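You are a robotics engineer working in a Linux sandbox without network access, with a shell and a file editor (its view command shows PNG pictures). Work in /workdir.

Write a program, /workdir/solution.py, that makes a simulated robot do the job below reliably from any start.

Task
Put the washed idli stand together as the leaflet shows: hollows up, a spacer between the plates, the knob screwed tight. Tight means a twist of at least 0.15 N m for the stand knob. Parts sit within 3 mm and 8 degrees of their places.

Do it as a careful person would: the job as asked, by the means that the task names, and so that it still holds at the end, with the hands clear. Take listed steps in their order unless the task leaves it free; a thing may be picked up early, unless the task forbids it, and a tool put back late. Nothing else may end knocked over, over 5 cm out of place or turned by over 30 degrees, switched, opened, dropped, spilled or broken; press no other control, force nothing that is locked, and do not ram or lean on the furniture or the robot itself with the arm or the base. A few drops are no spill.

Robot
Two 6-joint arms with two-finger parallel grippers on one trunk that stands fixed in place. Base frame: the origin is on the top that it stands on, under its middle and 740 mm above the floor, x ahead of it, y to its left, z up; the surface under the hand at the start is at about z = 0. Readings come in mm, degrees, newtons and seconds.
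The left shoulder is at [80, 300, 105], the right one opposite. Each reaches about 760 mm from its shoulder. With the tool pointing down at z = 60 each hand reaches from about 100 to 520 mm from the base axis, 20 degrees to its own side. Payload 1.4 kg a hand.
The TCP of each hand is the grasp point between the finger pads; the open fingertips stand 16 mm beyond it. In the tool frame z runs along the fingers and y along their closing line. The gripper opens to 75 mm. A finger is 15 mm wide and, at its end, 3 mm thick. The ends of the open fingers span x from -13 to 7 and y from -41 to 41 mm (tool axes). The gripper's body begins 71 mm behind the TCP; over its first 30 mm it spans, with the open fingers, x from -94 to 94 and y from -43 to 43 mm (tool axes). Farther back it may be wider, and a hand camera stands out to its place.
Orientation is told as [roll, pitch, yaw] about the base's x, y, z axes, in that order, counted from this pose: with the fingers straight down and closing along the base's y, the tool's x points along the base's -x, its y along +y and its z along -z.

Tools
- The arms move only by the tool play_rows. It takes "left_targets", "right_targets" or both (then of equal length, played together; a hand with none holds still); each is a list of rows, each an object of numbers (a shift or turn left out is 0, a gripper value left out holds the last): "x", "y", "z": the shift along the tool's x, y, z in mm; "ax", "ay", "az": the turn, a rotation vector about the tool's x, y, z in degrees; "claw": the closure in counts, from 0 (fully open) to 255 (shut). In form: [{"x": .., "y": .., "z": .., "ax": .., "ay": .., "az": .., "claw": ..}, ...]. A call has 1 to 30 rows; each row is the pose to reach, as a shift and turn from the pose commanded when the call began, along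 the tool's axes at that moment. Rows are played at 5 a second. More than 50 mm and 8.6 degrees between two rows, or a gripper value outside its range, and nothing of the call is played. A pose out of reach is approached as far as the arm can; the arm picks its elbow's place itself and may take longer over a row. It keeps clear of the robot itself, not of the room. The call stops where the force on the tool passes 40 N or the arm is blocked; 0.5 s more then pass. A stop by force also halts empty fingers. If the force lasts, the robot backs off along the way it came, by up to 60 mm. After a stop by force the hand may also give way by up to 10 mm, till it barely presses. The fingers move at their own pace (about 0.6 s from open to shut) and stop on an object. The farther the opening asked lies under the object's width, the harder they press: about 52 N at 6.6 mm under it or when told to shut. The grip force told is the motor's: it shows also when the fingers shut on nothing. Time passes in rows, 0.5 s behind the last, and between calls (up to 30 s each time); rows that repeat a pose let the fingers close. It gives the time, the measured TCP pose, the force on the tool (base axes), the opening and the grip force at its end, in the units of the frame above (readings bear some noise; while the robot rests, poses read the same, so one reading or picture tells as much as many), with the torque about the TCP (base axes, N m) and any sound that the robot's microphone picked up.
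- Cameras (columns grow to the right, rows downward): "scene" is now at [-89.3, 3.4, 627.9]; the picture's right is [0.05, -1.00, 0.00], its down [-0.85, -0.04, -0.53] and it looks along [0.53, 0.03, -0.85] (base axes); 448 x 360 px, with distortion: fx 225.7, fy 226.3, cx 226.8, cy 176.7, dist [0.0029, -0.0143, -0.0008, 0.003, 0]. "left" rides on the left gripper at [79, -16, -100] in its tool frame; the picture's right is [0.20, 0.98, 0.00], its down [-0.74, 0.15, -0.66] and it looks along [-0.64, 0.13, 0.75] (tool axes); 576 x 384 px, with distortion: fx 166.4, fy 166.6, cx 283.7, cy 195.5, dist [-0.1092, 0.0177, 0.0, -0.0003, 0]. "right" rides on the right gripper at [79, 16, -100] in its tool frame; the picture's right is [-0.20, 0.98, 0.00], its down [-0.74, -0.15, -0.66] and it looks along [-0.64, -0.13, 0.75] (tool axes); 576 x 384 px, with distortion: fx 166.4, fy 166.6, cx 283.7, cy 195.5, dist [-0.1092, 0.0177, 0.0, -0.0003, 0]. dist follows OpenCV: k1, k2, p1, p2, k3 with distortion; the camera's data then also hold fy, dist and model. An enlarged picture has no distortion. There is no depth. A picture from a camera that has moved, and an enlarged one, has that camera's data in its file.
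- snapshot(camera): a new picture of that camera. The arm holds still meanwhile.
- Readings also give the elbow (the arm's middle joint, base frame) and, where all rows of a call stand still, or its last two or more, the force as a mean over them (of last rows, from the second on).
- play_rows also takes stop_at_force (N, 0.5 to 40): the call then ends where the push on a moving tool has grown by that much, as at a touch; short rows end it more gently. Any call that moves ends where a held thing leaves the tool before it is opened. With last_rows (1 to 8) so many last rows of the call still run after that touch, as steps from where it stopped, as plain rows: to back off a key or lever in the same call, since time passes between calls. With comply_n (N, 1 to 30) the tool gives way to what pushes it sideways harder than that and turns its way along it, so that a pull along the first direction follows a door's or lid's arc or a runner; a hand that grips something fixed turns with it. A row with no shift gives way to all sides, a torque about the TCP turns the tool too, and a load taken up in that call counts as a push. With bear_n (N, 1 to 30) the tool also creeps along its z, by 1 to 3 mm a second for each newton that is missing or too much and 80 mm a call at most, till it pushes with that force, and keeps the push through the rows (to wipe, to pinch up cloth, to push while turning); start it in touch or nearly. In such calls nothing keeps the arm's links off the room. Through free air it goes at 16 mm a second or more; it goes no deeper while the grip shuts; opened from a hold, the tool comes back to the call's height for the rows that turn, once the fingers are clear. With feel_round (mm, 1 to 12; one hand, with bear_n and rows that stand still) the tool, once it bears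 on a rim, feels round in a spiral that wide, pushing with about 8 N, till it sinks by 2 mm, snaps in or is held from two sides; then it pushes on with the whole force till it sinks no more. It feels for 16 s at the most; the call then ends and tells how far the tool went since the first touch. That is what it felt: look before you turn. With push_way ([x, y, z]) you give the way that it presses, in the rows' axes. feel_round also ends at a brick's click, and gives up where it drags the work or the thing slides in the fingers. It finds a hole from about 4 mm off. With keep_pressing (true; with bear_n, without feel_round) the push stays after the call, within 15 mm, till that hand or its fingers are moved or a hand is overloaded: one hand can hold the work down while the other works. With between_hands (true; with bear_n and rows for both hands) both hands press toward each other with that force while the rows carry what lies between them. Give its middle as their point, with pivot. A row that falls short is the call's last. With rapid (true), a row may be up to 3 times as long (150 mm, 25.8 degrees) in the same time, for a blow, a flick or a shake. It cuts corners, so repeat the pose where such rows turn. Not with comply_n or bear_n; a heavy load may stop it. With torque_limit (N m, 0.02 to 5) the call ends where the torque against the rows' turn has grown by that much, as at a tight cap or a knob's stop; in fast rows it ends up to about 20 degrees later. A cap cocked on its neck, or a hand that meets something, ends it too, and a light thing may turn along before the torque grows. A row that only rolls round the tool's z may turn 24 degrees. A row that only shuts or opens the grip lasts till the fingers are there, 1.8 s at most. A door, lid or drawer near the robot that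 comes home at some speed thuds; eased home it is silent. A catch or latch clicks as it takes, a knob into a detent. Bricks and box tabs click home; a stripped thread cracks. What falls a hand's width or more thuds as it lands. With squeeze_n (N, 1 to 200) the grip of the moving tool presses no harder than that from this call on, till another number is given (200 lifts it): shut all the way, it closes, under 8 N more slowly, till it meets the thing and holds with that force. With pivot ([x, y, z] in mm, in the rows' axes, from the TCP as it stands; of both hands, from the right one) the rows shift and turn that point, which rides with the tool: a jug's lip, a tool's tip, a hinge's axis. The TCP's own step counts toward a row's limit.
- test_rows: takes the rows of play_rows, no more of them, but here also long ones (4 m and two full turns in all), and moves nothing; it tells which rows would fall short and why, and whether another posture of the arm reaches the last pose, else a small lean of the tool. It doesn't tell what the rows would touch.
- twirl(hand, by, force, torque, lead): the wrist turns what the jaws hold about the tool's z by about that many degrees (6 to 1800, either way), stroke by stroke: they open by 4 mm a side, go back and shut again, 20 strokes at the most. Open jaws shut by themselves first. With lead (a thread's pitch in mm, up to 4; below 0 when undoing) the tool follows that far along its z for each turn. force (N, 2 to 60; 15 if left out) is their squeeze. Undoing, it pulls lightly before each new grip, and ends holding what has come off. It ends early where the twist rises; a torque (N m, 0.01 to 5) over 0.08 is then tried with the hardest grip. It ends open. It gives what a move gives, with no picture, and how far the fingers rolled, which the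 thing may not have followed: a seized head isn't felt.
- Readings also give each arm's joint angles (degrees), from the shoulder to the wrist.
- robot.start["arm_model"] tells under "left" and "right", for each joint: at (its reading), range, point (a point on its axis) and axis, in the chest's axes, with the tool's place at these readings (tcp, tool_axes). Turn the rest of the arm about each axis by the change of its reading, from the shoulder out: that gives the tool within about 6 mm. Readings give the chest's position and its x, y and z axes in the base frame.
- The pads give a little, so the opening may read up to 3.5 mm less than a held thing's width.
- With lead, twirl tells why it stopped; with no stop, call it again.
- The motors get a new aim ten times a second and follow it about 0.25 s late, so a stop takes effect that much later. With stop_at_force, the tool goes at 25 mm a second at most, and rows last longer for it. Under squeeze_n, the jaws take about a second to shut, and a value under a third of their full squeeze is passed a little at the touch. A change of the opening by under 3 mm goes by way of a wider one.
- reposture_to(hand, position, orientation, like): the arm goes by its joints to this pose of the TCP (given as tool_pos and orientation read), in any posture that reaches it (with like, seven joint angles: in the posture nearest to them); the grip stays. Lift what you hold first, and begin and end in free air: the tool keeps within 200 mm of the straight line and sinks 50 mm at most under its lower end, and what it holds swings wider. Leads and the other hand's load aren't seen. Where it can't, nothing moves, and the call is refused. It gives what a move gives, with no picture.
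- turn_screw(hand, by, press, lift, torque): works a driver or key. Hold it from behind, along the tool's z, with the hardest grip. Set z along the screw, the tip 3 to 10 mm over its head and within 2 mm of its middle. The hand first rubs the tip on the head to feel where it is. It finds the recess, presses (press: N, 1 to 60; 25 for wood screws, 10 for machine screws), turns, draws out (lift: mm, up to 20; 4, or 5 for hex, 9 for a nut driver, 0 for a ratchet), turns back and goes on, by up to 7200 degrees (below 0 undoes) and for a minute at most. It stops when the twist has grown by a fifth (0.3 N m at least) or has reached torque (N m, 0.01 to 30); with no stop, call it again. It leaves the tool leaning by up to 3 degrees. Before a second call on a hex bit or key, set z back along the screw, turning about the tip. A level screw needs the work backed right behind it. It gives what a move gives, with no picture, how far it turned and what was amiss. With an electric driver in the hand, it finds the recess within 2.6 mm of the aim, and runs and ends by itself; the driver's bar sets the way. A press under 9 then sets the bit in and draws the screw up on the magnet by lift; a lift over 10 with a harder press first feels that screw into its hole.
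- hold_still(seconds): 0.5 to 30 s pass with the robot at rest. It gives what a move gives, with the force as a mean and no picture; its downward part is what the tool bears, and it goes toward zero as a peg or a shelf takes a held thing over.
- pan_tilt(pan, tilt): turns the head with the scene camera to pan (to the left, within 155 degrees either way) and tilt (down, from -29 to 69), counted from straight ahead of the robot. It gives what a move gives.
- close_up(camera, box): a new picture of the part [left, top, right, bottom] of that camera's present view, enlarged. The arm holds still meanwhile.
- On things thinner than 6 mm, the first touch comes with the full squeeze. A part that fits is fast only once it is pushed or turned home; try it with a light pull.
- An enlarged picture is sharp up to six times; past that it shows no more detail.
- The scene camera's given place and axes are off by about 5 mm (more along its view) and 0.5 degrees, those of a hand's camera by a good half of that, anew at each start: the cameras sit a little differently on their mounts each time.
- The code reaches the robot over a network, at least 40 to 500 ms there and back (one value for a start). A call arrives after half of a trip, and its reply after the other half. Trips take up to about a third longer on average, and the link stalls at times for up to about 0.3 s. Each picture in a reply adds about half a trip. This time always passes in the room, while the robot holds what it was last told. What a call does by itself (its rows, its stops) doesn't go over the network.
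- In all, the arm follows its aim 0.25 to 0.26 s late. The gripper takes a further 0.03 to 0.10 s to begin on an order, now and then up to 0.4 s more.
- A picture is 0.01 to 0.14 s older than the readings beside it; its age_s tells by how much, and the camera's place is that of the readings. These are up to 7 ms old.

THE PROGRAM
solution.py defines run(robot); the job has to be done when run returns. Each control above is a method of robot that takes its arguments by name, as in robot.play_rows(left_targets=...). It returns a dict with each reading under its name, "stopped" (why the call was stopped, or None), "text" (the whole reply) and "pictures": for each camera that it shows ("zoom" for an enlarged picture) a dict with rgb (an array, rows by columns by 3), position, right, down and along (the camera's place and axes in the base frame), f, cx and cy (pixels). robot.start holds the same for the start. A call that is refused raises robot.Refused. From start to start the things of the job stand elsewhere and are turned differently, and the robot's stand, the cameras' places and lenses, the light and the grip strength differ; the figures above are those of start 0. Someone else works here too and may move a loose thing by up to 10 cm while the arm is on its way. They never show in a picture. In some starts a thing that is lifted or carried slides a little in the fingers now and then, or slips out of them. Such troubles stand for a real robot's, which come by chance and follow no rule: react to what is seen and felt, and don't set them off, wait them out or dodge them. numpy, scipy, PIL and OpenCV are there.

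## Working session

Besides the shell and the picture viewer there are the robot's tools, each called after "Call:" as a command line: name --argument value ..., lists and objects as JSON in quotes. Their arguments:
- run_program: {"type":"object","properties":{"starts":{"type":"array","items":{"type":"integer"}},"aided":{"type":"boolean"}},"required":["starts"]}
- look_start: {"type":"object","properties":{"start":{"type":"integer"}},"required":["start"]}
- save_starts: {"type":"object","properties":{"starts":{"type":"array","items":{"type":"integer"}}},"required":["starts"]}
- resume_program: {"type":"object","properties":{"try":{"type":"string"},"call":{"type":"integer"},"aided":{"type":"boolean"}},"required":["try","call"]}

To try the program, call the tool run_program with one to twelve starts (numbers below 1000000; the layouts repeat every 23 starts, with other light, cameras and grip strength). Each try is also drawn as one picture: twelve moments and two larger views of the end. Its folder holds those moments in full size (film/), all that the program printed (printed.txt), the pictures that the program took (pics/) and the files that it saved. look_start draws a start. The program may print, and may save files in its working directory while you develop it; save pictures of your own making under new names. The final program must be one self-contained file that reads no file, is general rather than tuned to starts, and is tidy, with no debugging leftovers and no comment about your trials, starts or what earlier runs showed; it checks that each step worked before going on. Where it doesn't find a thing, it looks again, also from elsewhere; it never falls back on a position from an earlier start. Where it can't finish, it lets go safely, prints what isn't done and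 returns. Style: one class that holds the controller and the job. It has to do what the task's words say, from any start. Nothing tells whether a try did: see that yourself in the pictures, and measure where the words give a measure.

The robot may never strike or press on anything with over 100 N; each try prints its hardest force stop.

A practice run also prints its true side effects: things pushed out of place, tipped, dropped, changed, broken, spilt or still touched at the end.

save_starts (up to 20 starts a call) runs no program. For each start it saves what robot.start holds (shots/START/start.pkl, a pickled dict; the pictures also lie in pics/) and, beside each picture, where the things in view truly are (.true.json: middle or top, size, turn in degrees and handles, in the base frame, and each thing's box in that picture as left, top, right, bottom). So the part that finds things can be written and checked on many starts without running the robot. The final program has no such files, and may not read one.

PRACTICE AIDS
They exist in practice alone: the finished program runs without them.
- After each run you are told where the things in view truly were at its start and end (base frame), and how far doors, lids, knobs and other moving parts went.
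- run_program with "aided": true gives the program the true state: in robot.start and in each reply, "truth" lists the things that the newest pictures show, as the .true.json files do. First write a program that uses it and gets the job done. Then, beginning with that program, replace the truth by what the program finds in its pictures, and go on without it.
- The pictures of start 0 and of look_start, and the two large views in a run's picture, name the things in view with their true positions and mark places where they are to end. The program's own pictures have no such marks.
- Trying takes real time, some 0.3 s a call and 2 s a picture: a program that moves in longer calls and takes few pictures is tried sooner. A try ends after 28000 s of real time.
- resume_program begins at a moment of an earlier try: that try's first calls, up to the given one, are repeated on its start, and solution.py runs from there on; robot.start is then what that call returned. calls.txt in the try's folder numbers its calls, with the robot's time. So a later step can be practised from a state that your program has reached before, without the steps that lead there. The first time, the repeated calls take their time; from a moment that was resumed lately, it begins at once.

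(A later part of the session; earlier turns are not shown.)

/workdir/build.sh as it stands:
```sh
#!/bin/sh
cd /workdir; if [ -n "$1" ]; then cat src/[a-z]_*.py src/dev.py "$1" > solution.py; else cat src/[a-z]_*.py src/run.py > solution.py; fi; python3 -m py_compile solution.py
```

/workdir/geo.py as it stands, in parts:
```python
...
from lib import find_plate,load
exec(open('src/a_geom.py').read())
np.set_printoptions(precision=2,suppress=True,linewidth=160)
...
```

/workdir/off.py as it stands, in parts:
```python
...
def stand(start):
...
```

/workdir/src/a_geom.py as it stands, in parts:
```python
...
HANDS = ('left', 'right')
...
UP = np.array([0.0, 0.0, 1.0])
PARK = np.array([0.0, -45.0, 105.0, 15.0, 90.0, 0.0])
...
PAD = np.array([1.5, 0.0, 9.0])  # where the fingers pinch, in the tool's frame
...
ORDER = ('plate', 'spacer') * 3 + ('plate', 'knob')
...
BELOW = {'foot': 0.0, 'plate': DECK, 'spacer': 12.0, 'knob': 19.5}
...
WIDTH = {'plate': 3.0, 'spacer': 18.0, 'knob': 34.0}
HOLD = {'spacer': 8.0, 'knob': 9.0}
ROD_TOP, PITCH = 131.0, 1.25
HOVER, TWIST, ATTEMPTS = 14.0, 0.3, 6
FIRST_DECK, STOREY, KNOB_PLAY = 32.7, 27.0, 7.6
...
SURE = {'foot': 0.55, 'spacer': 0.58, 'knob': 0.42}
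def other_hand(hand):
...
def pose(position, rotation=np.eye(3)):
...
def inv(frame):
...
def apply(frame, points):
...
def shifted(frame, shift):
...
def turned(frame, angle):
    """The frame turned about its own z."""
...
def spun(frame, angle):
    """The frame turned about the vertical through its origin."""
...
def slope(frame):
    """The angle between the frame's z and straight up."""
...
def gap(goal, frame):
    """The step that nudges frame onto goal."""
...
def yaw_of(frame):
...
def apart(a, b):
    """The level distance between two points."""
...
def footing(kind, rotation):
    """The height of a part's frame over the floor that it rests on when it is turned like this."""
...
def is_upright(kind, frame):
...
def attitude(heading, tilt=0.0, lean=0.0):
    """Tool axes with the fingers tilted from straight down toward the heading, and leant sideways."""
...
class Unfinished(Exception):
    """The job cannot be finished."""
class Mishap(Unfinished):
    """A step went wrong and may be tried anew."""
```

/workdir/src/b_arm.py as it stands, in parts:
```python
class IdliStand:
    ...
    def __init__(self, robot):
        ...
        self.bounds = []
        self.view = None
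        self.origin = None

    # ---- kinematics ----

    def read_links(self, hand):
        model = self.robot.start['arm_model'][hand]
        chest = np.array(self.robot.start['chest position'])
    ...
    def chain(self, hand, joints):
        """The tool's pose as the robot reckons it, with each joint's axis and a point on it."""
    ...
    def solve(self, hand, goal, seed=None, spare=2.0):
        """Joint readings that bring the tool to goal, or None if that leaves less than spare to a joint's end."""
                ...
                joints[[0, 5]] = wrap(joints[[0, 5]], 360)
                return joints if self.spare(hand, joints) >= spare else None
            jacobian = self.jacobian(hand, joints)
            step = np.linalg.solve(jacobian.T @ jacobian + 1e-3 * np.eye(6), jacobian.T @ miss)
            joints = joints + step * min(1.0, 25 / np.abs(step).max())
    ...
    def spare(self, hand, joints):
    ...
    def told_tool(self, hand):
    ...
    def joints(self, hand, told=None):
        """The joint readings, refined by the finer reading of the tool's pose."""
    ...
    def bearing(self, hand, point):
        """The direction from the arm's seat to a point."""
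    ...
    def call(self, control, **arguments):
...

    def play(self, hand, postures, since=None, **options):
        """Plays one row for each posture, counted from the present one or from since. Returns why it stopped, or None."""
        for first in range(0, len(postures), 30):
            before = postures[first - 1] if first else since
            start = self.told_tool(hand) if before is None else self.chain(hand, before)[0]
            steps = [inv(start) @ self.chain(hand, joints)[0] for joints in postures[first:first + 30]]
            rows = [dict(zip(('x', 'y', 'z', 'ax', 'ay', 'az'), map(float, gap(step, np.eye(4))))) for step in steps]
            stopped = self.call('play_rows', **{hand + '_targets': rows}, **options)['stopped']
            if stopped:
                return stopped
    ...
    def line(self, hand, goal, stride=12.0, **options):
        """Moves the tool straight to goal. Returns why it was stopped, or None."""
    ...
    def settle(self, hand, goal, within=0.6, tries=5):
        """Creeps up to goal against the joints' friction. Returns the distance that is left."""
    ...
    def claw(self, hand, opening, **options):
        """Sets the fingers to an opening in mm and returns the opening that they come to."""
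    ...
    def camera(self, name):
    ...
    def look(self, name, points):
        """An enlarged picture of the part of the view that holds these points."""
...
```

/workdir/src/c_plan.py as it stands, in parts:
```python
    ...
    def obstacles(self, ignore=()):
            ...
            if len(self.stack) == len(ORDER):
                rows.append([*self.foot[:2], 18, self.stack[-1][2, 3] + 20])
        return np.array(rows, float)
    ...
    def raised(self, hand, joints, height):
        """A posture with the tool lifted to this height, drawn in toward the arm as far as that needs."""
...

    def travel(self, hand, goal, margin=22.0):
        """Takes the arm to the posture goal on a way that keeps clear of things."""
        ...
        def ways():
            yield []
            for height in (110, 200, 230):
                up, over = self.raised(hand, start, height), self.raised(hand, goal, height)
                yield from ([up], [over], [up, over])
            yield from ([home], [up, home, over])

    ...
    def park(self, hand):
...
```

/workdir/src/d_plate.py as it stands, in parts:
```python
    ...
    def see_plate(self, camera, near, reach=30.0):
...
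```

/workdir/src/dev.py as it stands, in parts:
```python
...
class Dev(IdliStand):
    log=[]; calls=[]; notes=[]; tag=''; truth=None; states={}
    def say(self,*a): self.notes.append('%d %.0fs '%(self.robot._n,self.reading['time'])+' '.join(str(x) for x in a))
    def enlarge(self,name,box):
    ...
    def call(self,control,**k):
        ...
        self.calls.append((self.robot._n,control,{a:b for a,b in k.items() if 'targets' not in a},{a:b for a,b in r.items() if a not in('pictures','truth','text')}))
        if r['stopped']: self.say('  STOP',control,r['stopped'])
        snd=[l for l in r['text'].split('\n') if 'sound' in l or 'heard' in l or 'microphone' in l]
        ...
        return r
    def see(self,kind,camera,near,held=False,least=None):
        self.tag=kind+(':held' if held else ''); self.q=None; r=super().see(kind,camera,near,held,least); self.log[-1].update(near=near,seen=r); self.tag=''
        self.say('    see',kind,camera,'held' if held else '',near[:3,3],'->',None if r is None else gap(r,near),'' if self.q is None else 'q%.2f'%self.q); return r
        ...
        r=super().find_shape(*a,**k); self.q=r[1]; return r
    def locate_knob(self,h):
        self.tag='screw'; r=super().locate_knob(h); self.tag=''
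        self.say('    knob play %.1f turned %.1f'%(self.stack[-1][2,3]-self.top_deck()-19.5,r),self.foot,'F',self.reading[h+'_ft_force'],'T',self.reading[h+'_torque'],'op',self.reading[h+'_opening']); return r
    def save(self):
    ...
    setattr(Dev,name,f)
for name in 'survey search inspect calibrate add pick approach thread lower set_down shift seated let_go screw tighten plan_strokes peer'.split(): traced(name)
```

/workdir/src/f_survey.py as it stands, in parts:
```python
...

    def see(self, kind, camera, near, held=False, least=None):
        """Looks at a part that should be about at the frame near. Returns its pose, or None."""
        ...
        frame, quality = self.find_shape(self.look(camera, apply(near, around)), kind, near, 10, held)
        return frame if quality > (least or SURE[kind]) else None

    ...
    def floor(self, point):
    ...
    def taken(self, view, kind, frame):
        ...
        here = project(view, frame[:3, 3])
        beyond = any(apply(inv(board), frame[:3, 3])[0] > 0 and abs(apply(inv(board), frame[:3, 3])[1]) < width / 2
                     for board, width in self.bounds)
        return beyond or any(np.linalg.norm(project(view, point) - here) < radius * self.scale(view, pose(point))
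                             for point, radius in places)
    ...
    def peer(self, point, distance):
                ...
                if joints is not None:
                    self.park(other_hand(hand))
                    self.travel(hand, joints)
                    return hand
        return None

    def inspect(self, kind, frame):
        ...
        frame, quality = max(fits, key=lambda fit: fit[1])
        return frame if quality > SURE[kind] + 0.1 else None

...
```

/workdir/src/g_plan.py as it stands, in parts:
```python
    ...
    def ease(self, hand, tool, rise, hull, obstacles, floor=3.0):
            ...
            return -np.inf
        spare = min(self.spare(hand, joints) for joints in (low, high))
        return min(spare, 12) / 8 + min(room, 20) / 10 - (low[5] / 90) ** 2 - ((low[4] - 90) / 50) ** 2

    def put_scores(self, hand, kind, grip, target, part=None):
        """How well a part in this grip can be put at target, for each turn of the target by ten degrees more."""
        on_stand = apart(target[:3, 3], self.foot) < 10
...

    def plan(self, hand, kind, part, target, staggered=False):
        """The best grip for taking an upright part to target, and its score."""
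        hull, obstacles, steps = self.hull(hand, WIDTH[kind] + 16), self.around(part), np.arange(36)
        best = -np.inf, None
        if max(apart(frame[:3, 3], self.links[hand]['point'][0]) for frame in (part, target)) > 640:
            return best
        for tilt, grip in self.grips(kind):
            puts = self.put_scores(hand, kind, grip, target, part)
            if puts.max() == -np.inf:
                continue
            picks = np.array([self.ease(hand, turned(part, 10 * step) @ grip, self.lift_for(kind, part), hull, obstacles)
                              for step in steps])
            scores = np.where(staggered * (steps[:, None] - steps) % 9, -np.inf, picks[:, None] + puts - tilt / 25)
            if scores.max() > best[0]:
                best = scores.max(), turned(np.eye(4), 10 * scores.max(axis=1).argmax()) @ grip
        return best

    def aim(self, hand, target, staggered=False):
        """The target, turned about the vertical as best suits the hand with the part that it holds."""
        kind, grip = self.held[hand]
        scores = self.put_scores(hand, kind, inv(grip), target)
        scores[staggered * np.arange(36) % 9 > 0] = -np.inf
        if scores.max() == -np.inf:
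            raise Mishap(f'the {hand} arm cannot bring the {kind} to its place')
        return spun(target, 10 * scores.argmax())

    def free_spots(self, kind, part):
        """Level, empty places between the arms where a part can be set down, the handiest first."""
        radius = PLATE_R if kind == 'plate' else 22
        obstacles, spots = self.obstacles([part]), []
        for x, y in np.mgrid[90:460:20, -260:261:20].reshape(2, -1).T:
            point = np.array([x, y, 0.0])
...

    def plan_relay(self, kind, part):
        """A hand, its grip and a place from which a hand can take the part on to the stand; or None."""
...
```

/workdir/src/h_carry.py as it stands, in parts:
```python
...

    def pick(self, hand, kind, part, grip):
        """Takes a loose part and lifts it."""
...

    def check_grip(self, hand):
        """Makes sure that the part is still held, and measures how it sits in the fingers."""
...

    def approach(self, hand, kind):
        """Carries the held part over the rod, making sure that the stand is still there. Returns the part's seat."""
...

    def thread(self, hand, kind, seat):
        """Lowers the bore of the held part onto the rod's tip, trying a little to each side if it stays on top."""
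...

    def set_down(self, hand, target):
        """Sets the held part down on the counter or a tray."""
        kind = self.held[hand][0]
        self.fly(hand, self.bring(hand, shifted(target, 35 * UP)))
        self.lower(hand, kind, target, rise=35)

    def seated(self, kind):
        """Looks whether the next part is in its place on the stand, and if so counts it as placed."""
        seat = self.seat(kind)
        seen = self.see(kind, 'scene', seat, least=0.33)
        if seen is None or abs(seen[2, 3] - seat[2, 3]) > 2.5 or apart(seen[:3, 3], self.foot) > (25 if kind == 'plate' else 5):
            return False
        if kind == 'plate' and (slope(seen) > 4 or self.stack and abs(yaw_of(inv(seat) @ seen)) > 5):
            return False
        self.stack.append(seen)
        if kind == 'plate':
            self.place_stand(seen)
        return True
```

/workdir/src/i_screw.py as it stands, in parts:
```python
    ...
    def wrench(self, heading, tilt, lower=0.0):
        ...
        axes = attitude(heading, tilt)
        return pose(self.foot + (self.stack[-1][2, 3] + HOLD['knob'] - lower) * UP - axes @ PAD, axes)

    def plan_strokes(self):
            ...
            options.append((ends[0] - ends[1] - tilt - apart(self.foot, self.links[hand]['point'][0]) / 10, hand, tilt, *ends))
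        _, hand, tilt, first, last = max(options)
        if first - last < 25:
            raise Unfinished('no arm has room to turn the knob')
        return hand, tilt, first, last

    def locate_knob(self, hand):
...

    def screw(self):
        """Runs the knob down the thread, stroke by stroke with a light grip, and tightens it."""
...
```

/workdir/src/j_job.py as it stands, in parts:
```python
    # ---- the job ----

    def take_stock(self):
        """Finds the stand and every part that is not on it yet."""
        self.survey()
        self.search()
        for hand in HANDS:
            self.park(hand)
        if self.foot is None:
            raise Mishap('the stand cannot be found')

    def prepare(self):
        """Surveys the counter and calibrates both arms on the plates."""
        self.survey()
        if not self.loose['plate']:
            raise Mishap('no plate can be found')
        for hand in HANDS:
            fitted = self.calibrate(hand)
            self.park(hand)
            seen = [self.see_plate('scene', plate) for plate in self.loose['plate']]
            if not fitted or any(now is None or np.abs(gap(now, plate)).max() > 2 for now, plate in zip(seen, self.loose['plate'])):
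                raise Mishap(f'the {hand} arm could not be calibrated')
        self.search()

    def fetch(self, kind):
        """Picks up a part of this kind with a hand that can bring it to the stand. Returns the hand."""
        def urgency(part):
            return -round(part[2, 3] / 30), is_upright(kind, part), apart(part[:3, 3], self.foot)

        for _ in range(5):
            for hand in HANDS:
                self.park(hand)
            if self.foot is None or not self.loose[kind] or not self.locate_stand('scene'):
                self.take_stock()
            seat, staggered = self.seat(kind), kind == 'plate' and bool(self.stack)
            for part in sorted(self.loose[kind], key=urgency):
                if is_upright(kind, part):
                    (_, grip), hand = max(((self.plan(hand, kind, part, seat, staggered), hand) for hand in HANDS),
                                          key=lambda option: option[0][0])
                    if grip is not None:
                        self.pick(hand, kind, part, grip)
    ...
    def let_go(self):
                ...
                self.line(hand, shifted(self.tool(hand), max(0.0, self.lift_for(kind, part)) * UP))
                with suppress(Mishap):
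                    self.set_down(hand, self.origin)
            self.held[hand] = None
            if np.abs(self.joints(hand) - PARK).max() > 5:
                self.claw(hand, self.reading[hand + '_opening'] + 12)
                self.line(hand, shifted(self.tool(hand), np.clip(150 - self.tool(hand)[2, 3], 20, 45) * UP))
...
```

```bash
cd /workdir && python3 - <<'E'
def sub(p,*pairs):
    s=open(p).read()
    for a,b in zip(pairs[::2],pairs[1::2]):
        assert s.count(a)==1,(p,s.count(a),a)
        s=s.replace(a,b)
    open(p,'w').write(s)
def cut(p,start,end,new):
    s=open(p).read(); i=s.index(start); j=s.index(end,i) if end else len(s)
    open(p,'w').write(s[:i]+new+s[j:])

sub('src/a_geom.py','HOVER, TWIST, ATTEMPTS = 14.0, 0.3, 6','HOVER, TWIST, ATTEMPTS = 14.0, 0.3, 8',
'''        self.view = None
        self.origin = None
''','''        self.view = None
        self.origin = None
        self.verdicts = {}
        self.spoilt = []
        self.calibrated = False
        self.tight = False
''')
sub('src/b_arm.py','''    def play(self, hand, postures, since=None, **options):''','''    def rows(self, hand, postures, since=None):
        """The argument that gives one row for each posture, counted from the present one or from since."""
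        start = inv(self.told_tool(hand) if since is None else self.chain(hand, since)[0])
        steps = [gap(start @ self.chain(hand, joints)[0], np.eye(4)) for joints in postures]
        return {hand + '_targets': [dict(zip(('x', 'y', 'z', 'ax', 'ay', 'az'), map(float, step))) for step in steps]}

    def play(self, hand, postures, since=None, **options):''',
'''        """Plays one row for each posture, counted from the present one or from since. Returns why it stopped, or None."""''',
'''        """Plays one row for each posture. Returns why it was stopped, or None."""''',
'''            before = postures[first - 1] if first else since
            start = self.told_tool(hand) if before is None else self.chain(hand, before)[0]
            steps = [inv(start) @ self.chain(hand, joints)[0] for joints in postures[first:first + 30]]
            rows = [dict(zip(('x', 'y', 'z', 'ax', 'ay', 'az'), map(float, gap(step, np.eye(4))))) for step in steps]
            stopped = self.call('play_rows', **{hand + '_targets': rows}, **options)['stopped']
''','''            rows = self.rows(hand, postures[first:first + 30], postures[first - 1] if first else since)
            stopped = self.call('play_rows', **rows, **options)['stopped']
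''')
sub('src/c_plan.py','''    def travel(self, hand, goal, margin=22.0):''','''    def allows(self, hand, tool):
        """Whether the robot, which keeps a distance of its own from its body, lets the hand come down to this pose."""
        key = hand, *np.round(tool[:3].ravel(), 1)
        if key not in self.verdicts:
            low = self.solve(hand, shifted(tool, -3 * UP), spare=0.5)
            if low is None:
                return False
            high = self.raised(hand, low, 150)
            postures = [*np.linspace(self.joints(hand), high, 12)[1:], *np.linspace(high, low, 6)[1:]]
            short_rows = self.call('test_rows', **self.rows(hand, postures))['text'].split('(')[0]
            self.verdicts[key] = str(len(postures)) not in short_rows
        return self.verdicts[key]

    def travel(self, hand, goal, margin=22.0):''',
'''            for height in (110, 200, 230):
                up, over = self.raised(hand, start, height), self.raised(hand, goal, height)
                yield from ([up], [over], [up, over])
''','''            for first, second in ((110, 110), (110, 200), (200, 110), (200, 200), (230, 230)):
                up, over = self.raised(hand, start, first), self.raised(hand, goal, second)
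                yield from ([up], [over], [up, over]) if first == second or second > first else ([up, over],)
''')
sub('src/d_plate.py','''        return joints

    def calibrate''','''        return joints if self.allows(hand, pose(place, axes)) else None

    def calibrate''')
sub('src/f_survey.py','''    def see(self, kind, camera, near, held=False, least=None):''','''    def see(self, kind, camera, near, held=False, surer=0.0):''',
'quality > (least or SURE[kind])','quality > SURE[kind] + surer',
'''        beyond = any(apply(inv(board), frame[:3, 3])[0] > 0 and abs(apply(inv(board), frame[:3, 3])[1]) < width / 2
                     for board, width in self.bounds)
''','''        beyond = any(apply(inv(board), frame[:3, 3])[0] > -8 and abs(apply(inv(board), frame[:3, 3])[1]) < width / 2
                     for board, width in self.bounds)
''',
'''                    self.park(other_hand(hand))
                    self.travel(hand, joints)
                    return hand
''','''                    with suppress(Mishap):
                        self.park(other_hand(hand))
                        self.travel(hand, joints)
                        return hand
''',
'quality > SURE[kind] + 0.1 else None','quality > SURE[kind] + 0.12 else None')

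cut('src/g_plan.py','''        spare = min(self.spare(hand, joints) for joints in (low, high))''','''    def put_scores''','''        spare = min(self.spare(hand, joints) for joints in (low, high))
        failures = sum(other == hand and np.abs(gap(tool, tried)).max() < 25 for other, tried in self.spoilt)
        return min(spare, 12) / 8 + min(room, 20) / 10 - (low[5] / 90) ** 2 - ((low[4] - 90) / 50) ** 2 - 2 * failures

''')
cut('src/g_plan.py','''    def plan(self, hand''','''    def free_spots''','''    def plan(self, hand, kind, part, target, staggered=False):
        """The best grip for taking an upright part to target, and its score."""
        if max(apart(frame[:3, 3], self.links[hand]['point'][0]) for frame in (part, target)) > 640:
            return -np.inf, None
        hull, obstacles, options = self.hull(hand, WIDTH[kind] + 16), self.around(part), []
        for tilt, grip in self.grips(kind):
            puts = self.put_scores(hand, kind, grip, target, part)
            for step in range(36) if puts.max() > -np.inf else ():
                turn = turned(grip[[0, 1, 2, 3]] @ inv(grip), 10 * step)
                pick = self.ease(hand, part @ turn @ grip, self.lift_for(kind, part), hull, obstacles) - tilt / 25
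                options += [(pick + put, turn @ grip, spun(target, 10 * other) @ grip) for other, put in enumerate(puts)
                            if pick + put > -np.inf and not (staggered and (step - other) % 9)]
        for score, grip, end in sorted(options, key=lambda option: -option[0]):
            if self.allows(hand, part @ grip) and self.allows(hand, end):
                return score, grip
        return -np.inf, None

    def choose(self, kind, part, target, staggered=False):
        """The hand and the grip that are best for taking an upright part to target; the grip is None if none will do."""
        (_, grip), hand = max(((self.plan(hand, kind, part, target, staggered), hand) for hand in HANDS),
                              key=lambda option: option[0][0])
        return hand, grip

    def aim(self, hand, kind, grip, target, staggered=False, part=None):
        """The target, turned about the vertical as best suits a hand with this grip; or None."""
        scores = self.put_scores(hand, kind, grip, target, part)
        scores[staggered * np.arange(36) % 9 > 0] = -np.inf
        targets = [spun(target, 10 * step) for step in np.argsort(-scores) if scores[step] > -np.inf]
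        return next((target for target in targets if self.allows(hand, target @ grip)), None)

'''.replace("turned(grip[[0, 1, 2, 3]] @ inv(grip), 10 * step)","turned(np.eye(4), 10 * step)"))
cut('src/g_plan.py','''    def plan_relay''',None,'''    def landing(self, hand, kind, grip, spots, part=None):
        """The pose at one of the spots in which a part in this grip can be set down most nearly upright; or None."""
        ends = [pose([0, 0, 0], attitude(0, tilt)) @ inv(grip) for tilt in (-32, -26, -20, 32, 38, 44)]
        ends = [end for end in ends if self.lean(kind, end) < (30 if kind == 'spacer' else 125)]
        for end, spot in product(sorted(ends, key=lambda end: self.lean(kind, end)), spots):
            target = self.aim(hand, kind, grip, pose(spot + footing(kind, end[:3, :3]) * UP, end[:3, :3]), part=part)
            if target is not None:
                return target
        return None

    @staticmethod
    def lean(kind, frame):
        """How far a part is from standing upright; a spacer may stand on either end."""
        return min(slope(frame), 180 - slope(frame)) if kind == 'spacer' else slope(frame)

    def plan_relay(self, kind, part):
        """A hand, its grip and places from which a hand can take the part on to the stand; or None."""
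        for spot in self.free_spots(kind, part):
            target = pose(spot + BELOW[kind] * UP)
            if self.choose(kind, target, self.seat(kind))[1] is not None:
                hand, grip = self.choose(kind, part, target)
                if grip is not None:
                    return hand, grip, [spot]
        return None

    def plan_righting(self, kind, part):
        """A hand, its grip and places for setting a fallen part down as nearly upright as can be; or None."""
        along = np.degrees(np.arctan2(part[1, 2], part[0, 2]))
        pinch = apply(part, (HOLD[kind] if kind == 'knob' else 0) * UP) + 2 * UP
        spots, obstacles, options = self.free_spots(kind, part), self.around(part), []
        for hand, heading, tilt in product(HANDS, (along, along + 180), (-20, -10, 0, 25, 35, 42)):
            tool = pose(pinch - attitude(heading, tilt) @ PAD, attitude(heading, tilt))
            score = self.ease(hand, tool, 40, self.hull(hand, WIDTH[kind] + 16), obstacles, floor=-3)
            if score > -np.inf and self.allows(hand, tool):
                target = self.landing(hand, kind, inv(part) @ tool, spots, part)
                if target is not None and self.lean(kind, target) < self.lean(kind, part) - 45:
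                    options.append((score - self.lean(kind, target) / 4, hand, inv(part) @ tool))
        return (*max(options, key=lambda option: option[0])[1:], spots) if options else None
''')

cut('src/h_carry.py','''    def pick(self''','''    def check_grip''','''    def straddle(self, hand, goal):
        """Lowers the open fingers gently onto goal."""
        self.reach(hand, shifted(goal, 18 * UP))
        self.settle(hand, shifted(goal, 16 * UP), within=1.2, tries=2)
        self.reach(hand, shifted(goal, 2 * UP), stride=5, stop_at_force=14)
        self.settle(hand, goal, within=1.0, tries=3)

    def pick(self, hand, kind, part, grip):
        """Takes a loose part and lifts it."""
        self.park(other_hand(hand))
        self.claw(hand, WIDTH[kind] + 14)
        self.spoilt.append((hand, part @ grip))
        self.fly(hand, shifted(part @ grip, 40 * UP))
        seen = self.see(kind, hand, part)
        if seen is None or np.abs(gap(seen, part) / [1, 1, 1, 1.5, 1.5, 1.5]).max() > 7:
            raise Mishap(f'the {kind} is no longer where it was')
        goal = seen @ grip
        self.straddle(hand, goal)
        seen = self.see(kind, hand, seen)
        if seen is None or np.abs(gap(seen @ grip, self.tool(hand)) / [1, 1, 1, 2, 2, 2]).max() > 4:
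            raise Mishap(f'the {kind} is not between the fingers')
        self.claw(hand, 0, squeeze_n=200)
        if not self.holds(hand, kind):
            raise Mishap(f'the fingers missed the {kind}')
        self.held[hand], self.origin = (kind, inv(self.tool(hand)) @ seen), seen
        self.loose[kind] = [other for other in self.loose[kind] if other is not part]
        self.reach(hand, shifted(goal, (self.lift_for(kind, part) - 5) * UP))
        self.check_grip(hand)
        self.spoilt.pop()

''')
cut('src/h_carry.py','''    def approach(self''','''    def thread''','''    def hover(self, hand, target, height, staggered=False):
        """Carries the held part to a height over target. Returns the target, turned as the part is."""
        kind, grip = self.held[hand]
        target = self.aim(hand, kind, inv(grip), target, staggered)
        if target is None:
            raise Mishap(f'the {hand} arm cannot bring the {kind} to its place')
        self.fly(hand, self.bring(hand, shifted(target, height * UP)))
        return target

    def approach(self, hand, kind):
        """Carries the held part over the rod, making sure that the stand is still there. Returns the part's seat."""
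        seen_from_aside = None
        for _ in range(3):
            seat = self.seat(kind)
            seat = self.hover(hand, seat, self.lift_for(kind, seat), staggered=kind == 'plate' and bool(self.stack))
            if any(apart(seen[:3, 3], self.foot) < 5 for seen in filter(is_found, map(self.see_stand, (hand, 'scene')))):
                return seat
            if seen_from_aside is not None and apart(seen_from_aside, self.foot) < 3:
                return seat
            seen_from_aside = self.foot
            self.hover(hand, pose(self.links[hand]['point'][0] * [1, 1, 0] + [240, 0, 80]), 25)
            if not self.locate_stand('scene'):
                break
            self.check_grip(hand)
        raise Mishap('the stand is no longer where it was')

''')
cut('src/h_carry.py','''    def set_down''',None,'''    def set_down(self, hand, target):
        """Sets the held part down on the counter or a tray."""
        kind = self.held[hand][0]
        self.fly(hand, self.bring(hand, shifted(target, 35 * UP)))
        self.lower(hand, kind, target, rise=35)

    # ---- checking the stand ----

    def plate_seated(self):
        """Looks whether the next plate is in its place, and if so counts it as placed."""
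        seat = self.seat('plate')
        seen = self.see('plate', 'scene', seat)
        if seen is None or abs(seen[2, 3] - seat[2, 3]) > 2.5 or slope(seen) > 4:
            return False
        if self.stack and abs(yaw_of(inv(seat) @ seen)) > 5:
            return False
        self.stack.append(seen)
        self.place_stand(seen)
        return True

    def spacer_seated(self):
        """Feels whether the next spacer, which hardly shows against a plate, is on the rod; if so it counts as placed."""
        seat = self.seat('spacer')
        hand, grip = self.choose('spacer', seat, seat)
        if grip is None:
            return False
        self.claw(hand, WIDTH['spacer'] + 14)
        self.fly(hand, shifted(seat @ grip, self.lift_for('spacer', seat) * UP))
        found = False
        with suppress(Mishap):
            self.straddle(hand, seat @ grip)
            self.claw(hand, 0, squeeze_n=10)
            found = self.holds(hand, 'spacer') and np.linalg.norm(gap(seat @ grip, self.tool(hand))[:3]) < 4
        self.claw(hand, WIDTH['spacer'] + 14)
        self.line(hand, shifted(seat @ grip, self.lift_for('spacer', seat) * UP))
        self.park(hand)
        if found:
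            self.stack.append(seat)
        return found

    def knob_slack(self):
        """How far the knob on the rod stands above the top plate, as the head sees it; None if it is not there."""
        if not self.locate_stand('scene'):
            return None
        down = pose(self.foot + (self.top_deck() + BELOW['knob']) * UP)
        seen = self.see('knob', 'scene', shifted(down, KNOB_PLAY / 2 * UP))
        if seen is None:
            return None
        eye = self.camera('scene')[:3, 3]
        ray = seen[:3, 3] - eye
        point = eye + ray * ((self.foot - eye)[:2] @ ray[:2]) / (ray[:2] @ ray[:2])
        return point[2] - down[2, 3] if apart(point, self.foot) < 3 else None

    def knob_seated(self):
        """Looks whether the knob is down on the thread, and if so counts it as placed."""
        slack = self.knob_slack()
        if slack is None or slack > KNOB_PLAY + 3.5:
            return False
        self.stack.append(self.seat('knob'))
        return True
''')

sub('src/i_screw.py','''        return pose(self.foot + (self.stack[-1][2, 3] + HOLD['knob'] - lower) * UP - axes @ PAD, axes)''',
'''        height = self.top_deck() + self.slack + BELOW['knob'] + HOLD['knob'] - lower
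        return pose(self.foot + height * UP - axes @ PAD, axes)''',
'''        _, hand, tilt, first, last = max(options)
        if first - last < 25:
            raise Unfinished('no arm has room to turn the knob')
        return hand, tilt, first, last
''','''        for _, hand, tilt, first, last in sorted(options, reverse=True):
            headings = np.linspace(first, last, 9)
            allowed = [heading for heading in headings if self.allows(hand, self.wrench(heading, tilt))]
            if allowed and allowed[0] - allowed[-1] > 25:
                return hand, tilt, allowed[0], allowed[-1]
        raise Unfinished('no arm has room to turn the knob')
''')
cut('src/i_screw.py','''    def locate_knob''','''    def arc''','''    def follow_stand(self, hand):
        """Measures the stand's place from the hand. Returns how far the stand has turned since the last look."""
        before = self.top_plate()
        if not self.locate_stand(hand) and not self.locate_stand('scene'):
            raise Mishap('the stand is no longer where it was')
        return abs(yaw_of(inv(before) @ self.top_plate()))

''')
s=open('src/i_screw.py').read().replace('locate_knob','follow_stand'); open('src/i_screw.py','w').write(s)
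cut('src/i_screw.py','''    def screw(self''',None,'''    def run_down(self, hand, tilt, first, last):
        """Turns the knob, stroke by stroke with a light grip, until it bears on the top plate."""
        stops = 0
        for _ in range(int(360 * (self.slack / PITCH + 4) / (first - last))):
            self.grasp_knob(hand, tilt, first, 12)
            sink = PITCH * (first - last) / 360 + (3 if self.slack > KNOB_PLAY - 1 else 0)
            stopped = self.play(hand, self.arc(hand, tilt, first, last, sink), torque_limit=0.12)
            followed = self.follow_stand(hand)
            self.slack = max(0.0, self.slack - PITCH * (first - self.heading(hand, last) - followed) / 360)
            stops = stops + 1 if stopped or followed > 12 else 0
            if stops and self.slack < 3 or stops >= 3:
                return
        raise Mishap('the knob does not come down')

    def screw(self):
        """Screws the knob down and tightens it."""
        def measure():
            for arm in HANDS:
                self.park(arm)
            self.slack = self.knob_slack()
            if self.slack is None:
                raise Mishap('the knob cannot be made out on the rod')
            self.slack = float(np.clip(self.slack, 0, KNOB_PLAY))

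        measure()
        hand, tilt, first, last = self.plan_strokes()
        middle = float(np.clip(self.bearing(hand, self.foot), last + 28, max(first - 28, last + 28)))
        self.claw(hand, WIDTH['knob'] + 13)
        self.fly(hand, shifted(self.wrench(middle, tilt), 28 * UP))
        self.follow_stand(hand)
        self.reach(hand, self.wrench(middle, tilt), stride=5, stop_at_force=14)
        for press in (15, 15, 20, 26):
            self.run_down(hand, tilt, first, last)
            if self.slack > KNOB_PLAY - 2:
                self.play(hand, self.arc(hand, tilt, self.heading(hand, last), first))
                raise Mishap('the knob sticks at the top of the thread')
            if self.tighten(hand, tilt, min(first, middle + 28), max(last, middle - 28), press) > 0.22:
                break
        else:
            raise Mishap('the knob does not get tight')
        self.line(hand, shifted(self.tool(hand), 25 * UP))
        measure()
        if self.slack > 3:
            raise Mishap('the knob is not down on the top plate')
        self.tight = True
''')
sub('src/a_geom.py','''        self.tight = False
''','''        self.slack = KNOB_PLAY
        self.tight = False
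''')
sub('src/c_plan.py','''rows.append([*self.foot[:2], 18, self.stack[-1][2, 3] + 20])''','''rows.append([*self.foot[:2], 18, self.top_deck() + self.slack + 2 * BELOW['knob']])''')

open('src/j_job.py','w').write('''
    # ---- the job ----

    def take_stock(self):
        """Finds the stand and every part that is not on it yet; the next part may be in its place already."""
        kind = (ORDER + (None,))[len(self.stack)]
        if self.foot is not None and kind == 'plate' and self.plate_seated():
            kind = None
        self.survey()
        if self.foot is not None and kind == 'knob' and self.knob_seated():
            self.loose[kind] = []
        if self.foot is not None and kind == 'spacer' and self.missing(kind) > 0:
            self.spacer_seated()
        self.search()
        for hand in HANDS:
            self.park(hand)
        if self.foot is None:
            raise Mishap('the stand cannot be found')

    def prepare(self):
        """Surveys the counter and calibrates both arms on the plates."""
        self.survey()
        if not self.loose['plate']:
            raise Mishap('no plate can be found')
        for hand in HANDS:
            fitted = self.calibrate(hand)
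            self.park(hand)
            seen = [self.see_plate('scene', plate) for plate in self.loose['plate']]
            if not fitted or any(now is None or np.abs(gap(now, plate)).max() > 2 for now, plate in zip(seen, self.loose['plate'])):
                raise Mishap(f'the {hand} arm could not be calibrated')
        self.calibrated = True
        self.search()

    def fetch(self, kind):
        """Picks up a part of this kind with a hand that can bring it to the stand. Returns the hand."""
        def urgency(part):
            return -round(part[2, 3] / 30), is_upright(kind, part), apart(part[:3, 3], self.foot)

        for _ in range(4):
            for hand in HANDS:
                self.park(hand)
            if self.foot is None or not self.locate_stand('scene'):
                raise Mishap('the stand is not where it was')
            for part in sorted(self.loose[kind], key=urgency):
                if is_upright(kind, part):
                    hand, grip = self.choose(kind, part, self.seat(kind), staggered=kind == 'plate' and bool(self.stack))
                    if grip is not None:
                        self.pick(hand, kind, part, grip)
                        return hand
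                move = self.plan_relay(kind, part) if is_upright(kind, part) else self.plan_righting(kind, part)
                if move is not None:
                    self.shift(kind, part, *move)
                    break
            else:
                raise Mishap(f'no {kind} is found within reach')
        raise Mishap(f'the {kind} cannot be brought into a good grip')

    def shift(self, kind, part, hand, grip, spots):
        """Sets a loose part upright at one of the spots and looks how it has come to rest."""
        self.pick(hand, kind, part, grip)
        grip = inv(self.held[hand][1])
        if is_upright(kind, part):
            target = self.aim(hand, kind, grip, pose(spots[0] + BELOW[kind] * UP))
        else:
            target = self.landing(hand, kind, grip, spots)
        if target is None:
            raise Mishap(f'the {kind} cannot be set down upright')
        self.set_down(hand, target)
        self.park(hand)
        standing = pose(target[:3, 3] * [1, 1, 0] + (self.floor(target[:3, 3]) + BELOW[kind]) * UP)
        seen = self.see(kind, 'scene', standing, surer=0.15)
        if seen is None:
            raise Mishap(f'the {kind} does not stand where it was set down')
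        self.loose[kind].append(seen)

    def add(self, kind):
        """Puts the next part onto the stand."""
        hand = self.fetch(kind)
        seat = self.approach(hand, kind)
        self.thread(hand, kind, seat)
        seat = pose(self.seat(kind)[:3, 3], seat[:3, :3])
        self.lower(hand, kind, seat, rise=30 if kind == 'plate' else self.lift_for(kind, seat))
        self.park(hand)
        if kind == 'spacer':  # The fingers had it round the rod, down at its seat.
            self.stack.append(seat)
        elif not (self.plate_seated() if kind == 'plate' else self.knob_seated()):
            raise Mishap(f'the {kind} is not in its place')

    def let_go(self):
        """Puts back what a hand still holds, and takes both hands clear."""
        for hand in HANDS:
            if self.held[hand] is not None and self.holds(hand, self.held[hand][0]):
                kind, part = self.held[hand][0], self.carried(hand)
                self.line(hand, shifted(self.tool(hand), max(0.0, self.lift_for(kind, part)) * UP))
                with suppress(Mishap):
                    self.set_down(hand, self.origin)
            self.held[hand] = None
            if np.abs(self.joints(hand) - PARK).max() > 5:
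                self.claw(hand, self.reading[hand + '_opening'] + 12)
                self.line(hand, shifted(self.tool(hand), np.clip(150 - self.tool(hand)[2, 3], 20, 45) * UP))
                with suppress(Mishap):
                    self.park(hand)

    def work(self):
        """Does step after step. After a mishap it lets go, takes stock and tries anew."""
        mishaps = 0
        while not self.tight:
            try:
                if mishaps and self.calibrated:
                    self.take_stock()
                if not self.calibrated:
                    self.prepare()
                elif len(self.stack) < len(ORDER):
                    self.add(ORDER[len(self.stack)])
                else:
                    self.screw()
                mishaps = 0
            except Mishap as mishap:
                mishaps += 1
                if mishaps == ATTEMPTS:
                    raise
                print(f'Trying again: {mishap}.')
                self.let_go()

    def run(self):
        try:
            self.work()
            print('The idli stand is put together and its knob is tight.')
        except (Unfinished, self.robot.Refused) as trouble:
            self.let_go()
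            left = ', '.join(ORDER[len(self.stack):]) or 'nothing'
            print(f'Not done: {trouble}. Still to go on the stand: {left}. The knob is not known to be tight.')
''')
sub('src/dev.py','''held=False,least=None):''','''held=False,surer=0.):''','near,held,least)','near,held,surer)',
'''    def locate_knob(self,h):
        self.tag='screw'; r=super().locate_knob(h); self.tag=''
        self.say('    knob play %.1f turned %.1f'%(self.stack[-1][2,3]-self.top_deck()-19.5,r)''','''    def follow_stand(self,h):
        r=super().follow_stand(h); self.notes.pop()
        self.say('    knob slack %.1f turned %.1f'%(self.slack,r)''',
"shift seated let_go","shift plate_seated spacer_seated knob_slack run_down let_go",
"        if r['stopped']: self.say","        if control=='test_rows': self.tests+=1; return r\n        if 'out of reach' in r['text']: self.say('  FAR',control)\n        if r['stopped']: self.say",
"states={}","states={}; tests=0",
"'%d %.0fs '%(self.robot._n,self.reading['time'])","'%d %.0fs '%(self.robot._n,self.reading['time'])")
E
./build.sh dbg.py; cat t13.py
```

```text
from t5 import *
sel=[int(a) for a in sys.argv[1:]]
for n,v,L in panos():
    if sel and n not in sel: continue
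    s=stand(L['start']); T=L['error']['T']; s.view=v; t0=time.time()
    s.loose['plate']=s.find_plates(v,pose([300,0,17.7]),900); before=s.camera('scene'); s.level_head(); v['frame']=s.camera('scene')@inv(before)@v['frame']
    s.find_bounds(); lf=[t for t in shot(n%23)[1] if 'leaf' in t['name']][0]['centre']
    s.bounds=s.bounds[-1:]+[(pose([0,lf[1]+a*595,0],rot([0,0,a*90])),np.inf) for a in (1,-1)]
    s.foot=np.array([t['centre'] for t in T if 'foot' in t['name']][0])*[1,1,0.]
    for k in ('spacer','knob'): s.loose[k]=[pose(t['centre'],np.eye(3) if t['tilt']<20 else rot([0,0,t['yaw']+90])@rot([0,90,0])) for t in T if k in t['name']]
    out=[]
    for kind in ORDER:
        seat=s.seat(kind); st=kind=='plate' and bool(s.stack)
        if not s.loose[kind]: out.append('none'); s.stack.append(seat); continue
        part=min(s.loose[kind],key=lambda p:(is_upright(kind,p),apart(p[:3,3],s.foot)))
        if is_upright(kind,part):
            (sc,g),h=max(((s.plan(h,kind,part,seat,st),h) for h in HANDS),key=lambda o:o[0][0])
            if g is not None: out.append('%s%s%.0f/%.1f'%(kind[0],h[0].upper(),180-slope(g),sc))
            else:
                m=s.plan_relay(kind,part); out.append(kind[0]+(' RELAY %s %s'%(m[0][0],m[2][:2,3]) if m else ' FAIL %s'%part[:2,3]))
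        else:
            m=s.plan_righting(kind,part); out.append('RIGHT %s %s lean %.0f pick tilt %.0f'%(m[0][0],m[2][:2,3],slope(m[2]),180-slope(part@m[1])) if m else 'RIGHT FAIL')
        s.loose[kind]=[p for p in s.loose[kind] if p is not part]; s.stack.append(seat)
    h,t,a,b=s.plan_strokes()
    print(n,s.foot[:2],' '.join(out),'|',h[0],t,'%.0f'%(a-b),'%.0fs'%(time.time()-t0),flush=True)Traceback (most recent call last):
  File "<stdin>", line 11, in <module>
  File "<stdin>", line 4, in sub
AssertionError: ('src/a_geom.py', 0, '        self.view = None\n        self.origin = None\n')
```

```bash
cd /tmp/bash_jobs.$UID/ && d=$(ls -t | head -3); for x in $d; do ls -la $x; done; grep -l "def spacer_seated" -r . | head; grep -n "self.origin = None" /workdir/src/*.py
```

```text
total 16
drwx------ 2 agent agent 4096 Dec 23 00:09 .
drwx------ 3 agent agent 4096 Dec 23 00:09 ..
-rw-r--r-- 1 agent agent    5 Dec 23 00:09 pid
-rw-r--r-- 1 agent agent    0 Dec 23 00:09 stderr
-rw-r--r-- 1 agent agent    0 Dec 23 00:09 stdout
-rw-r--r-- 1 agent agent  312 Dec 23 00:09 waiter
/workdir/src/b_arm.py:19:        self.origin = None
```

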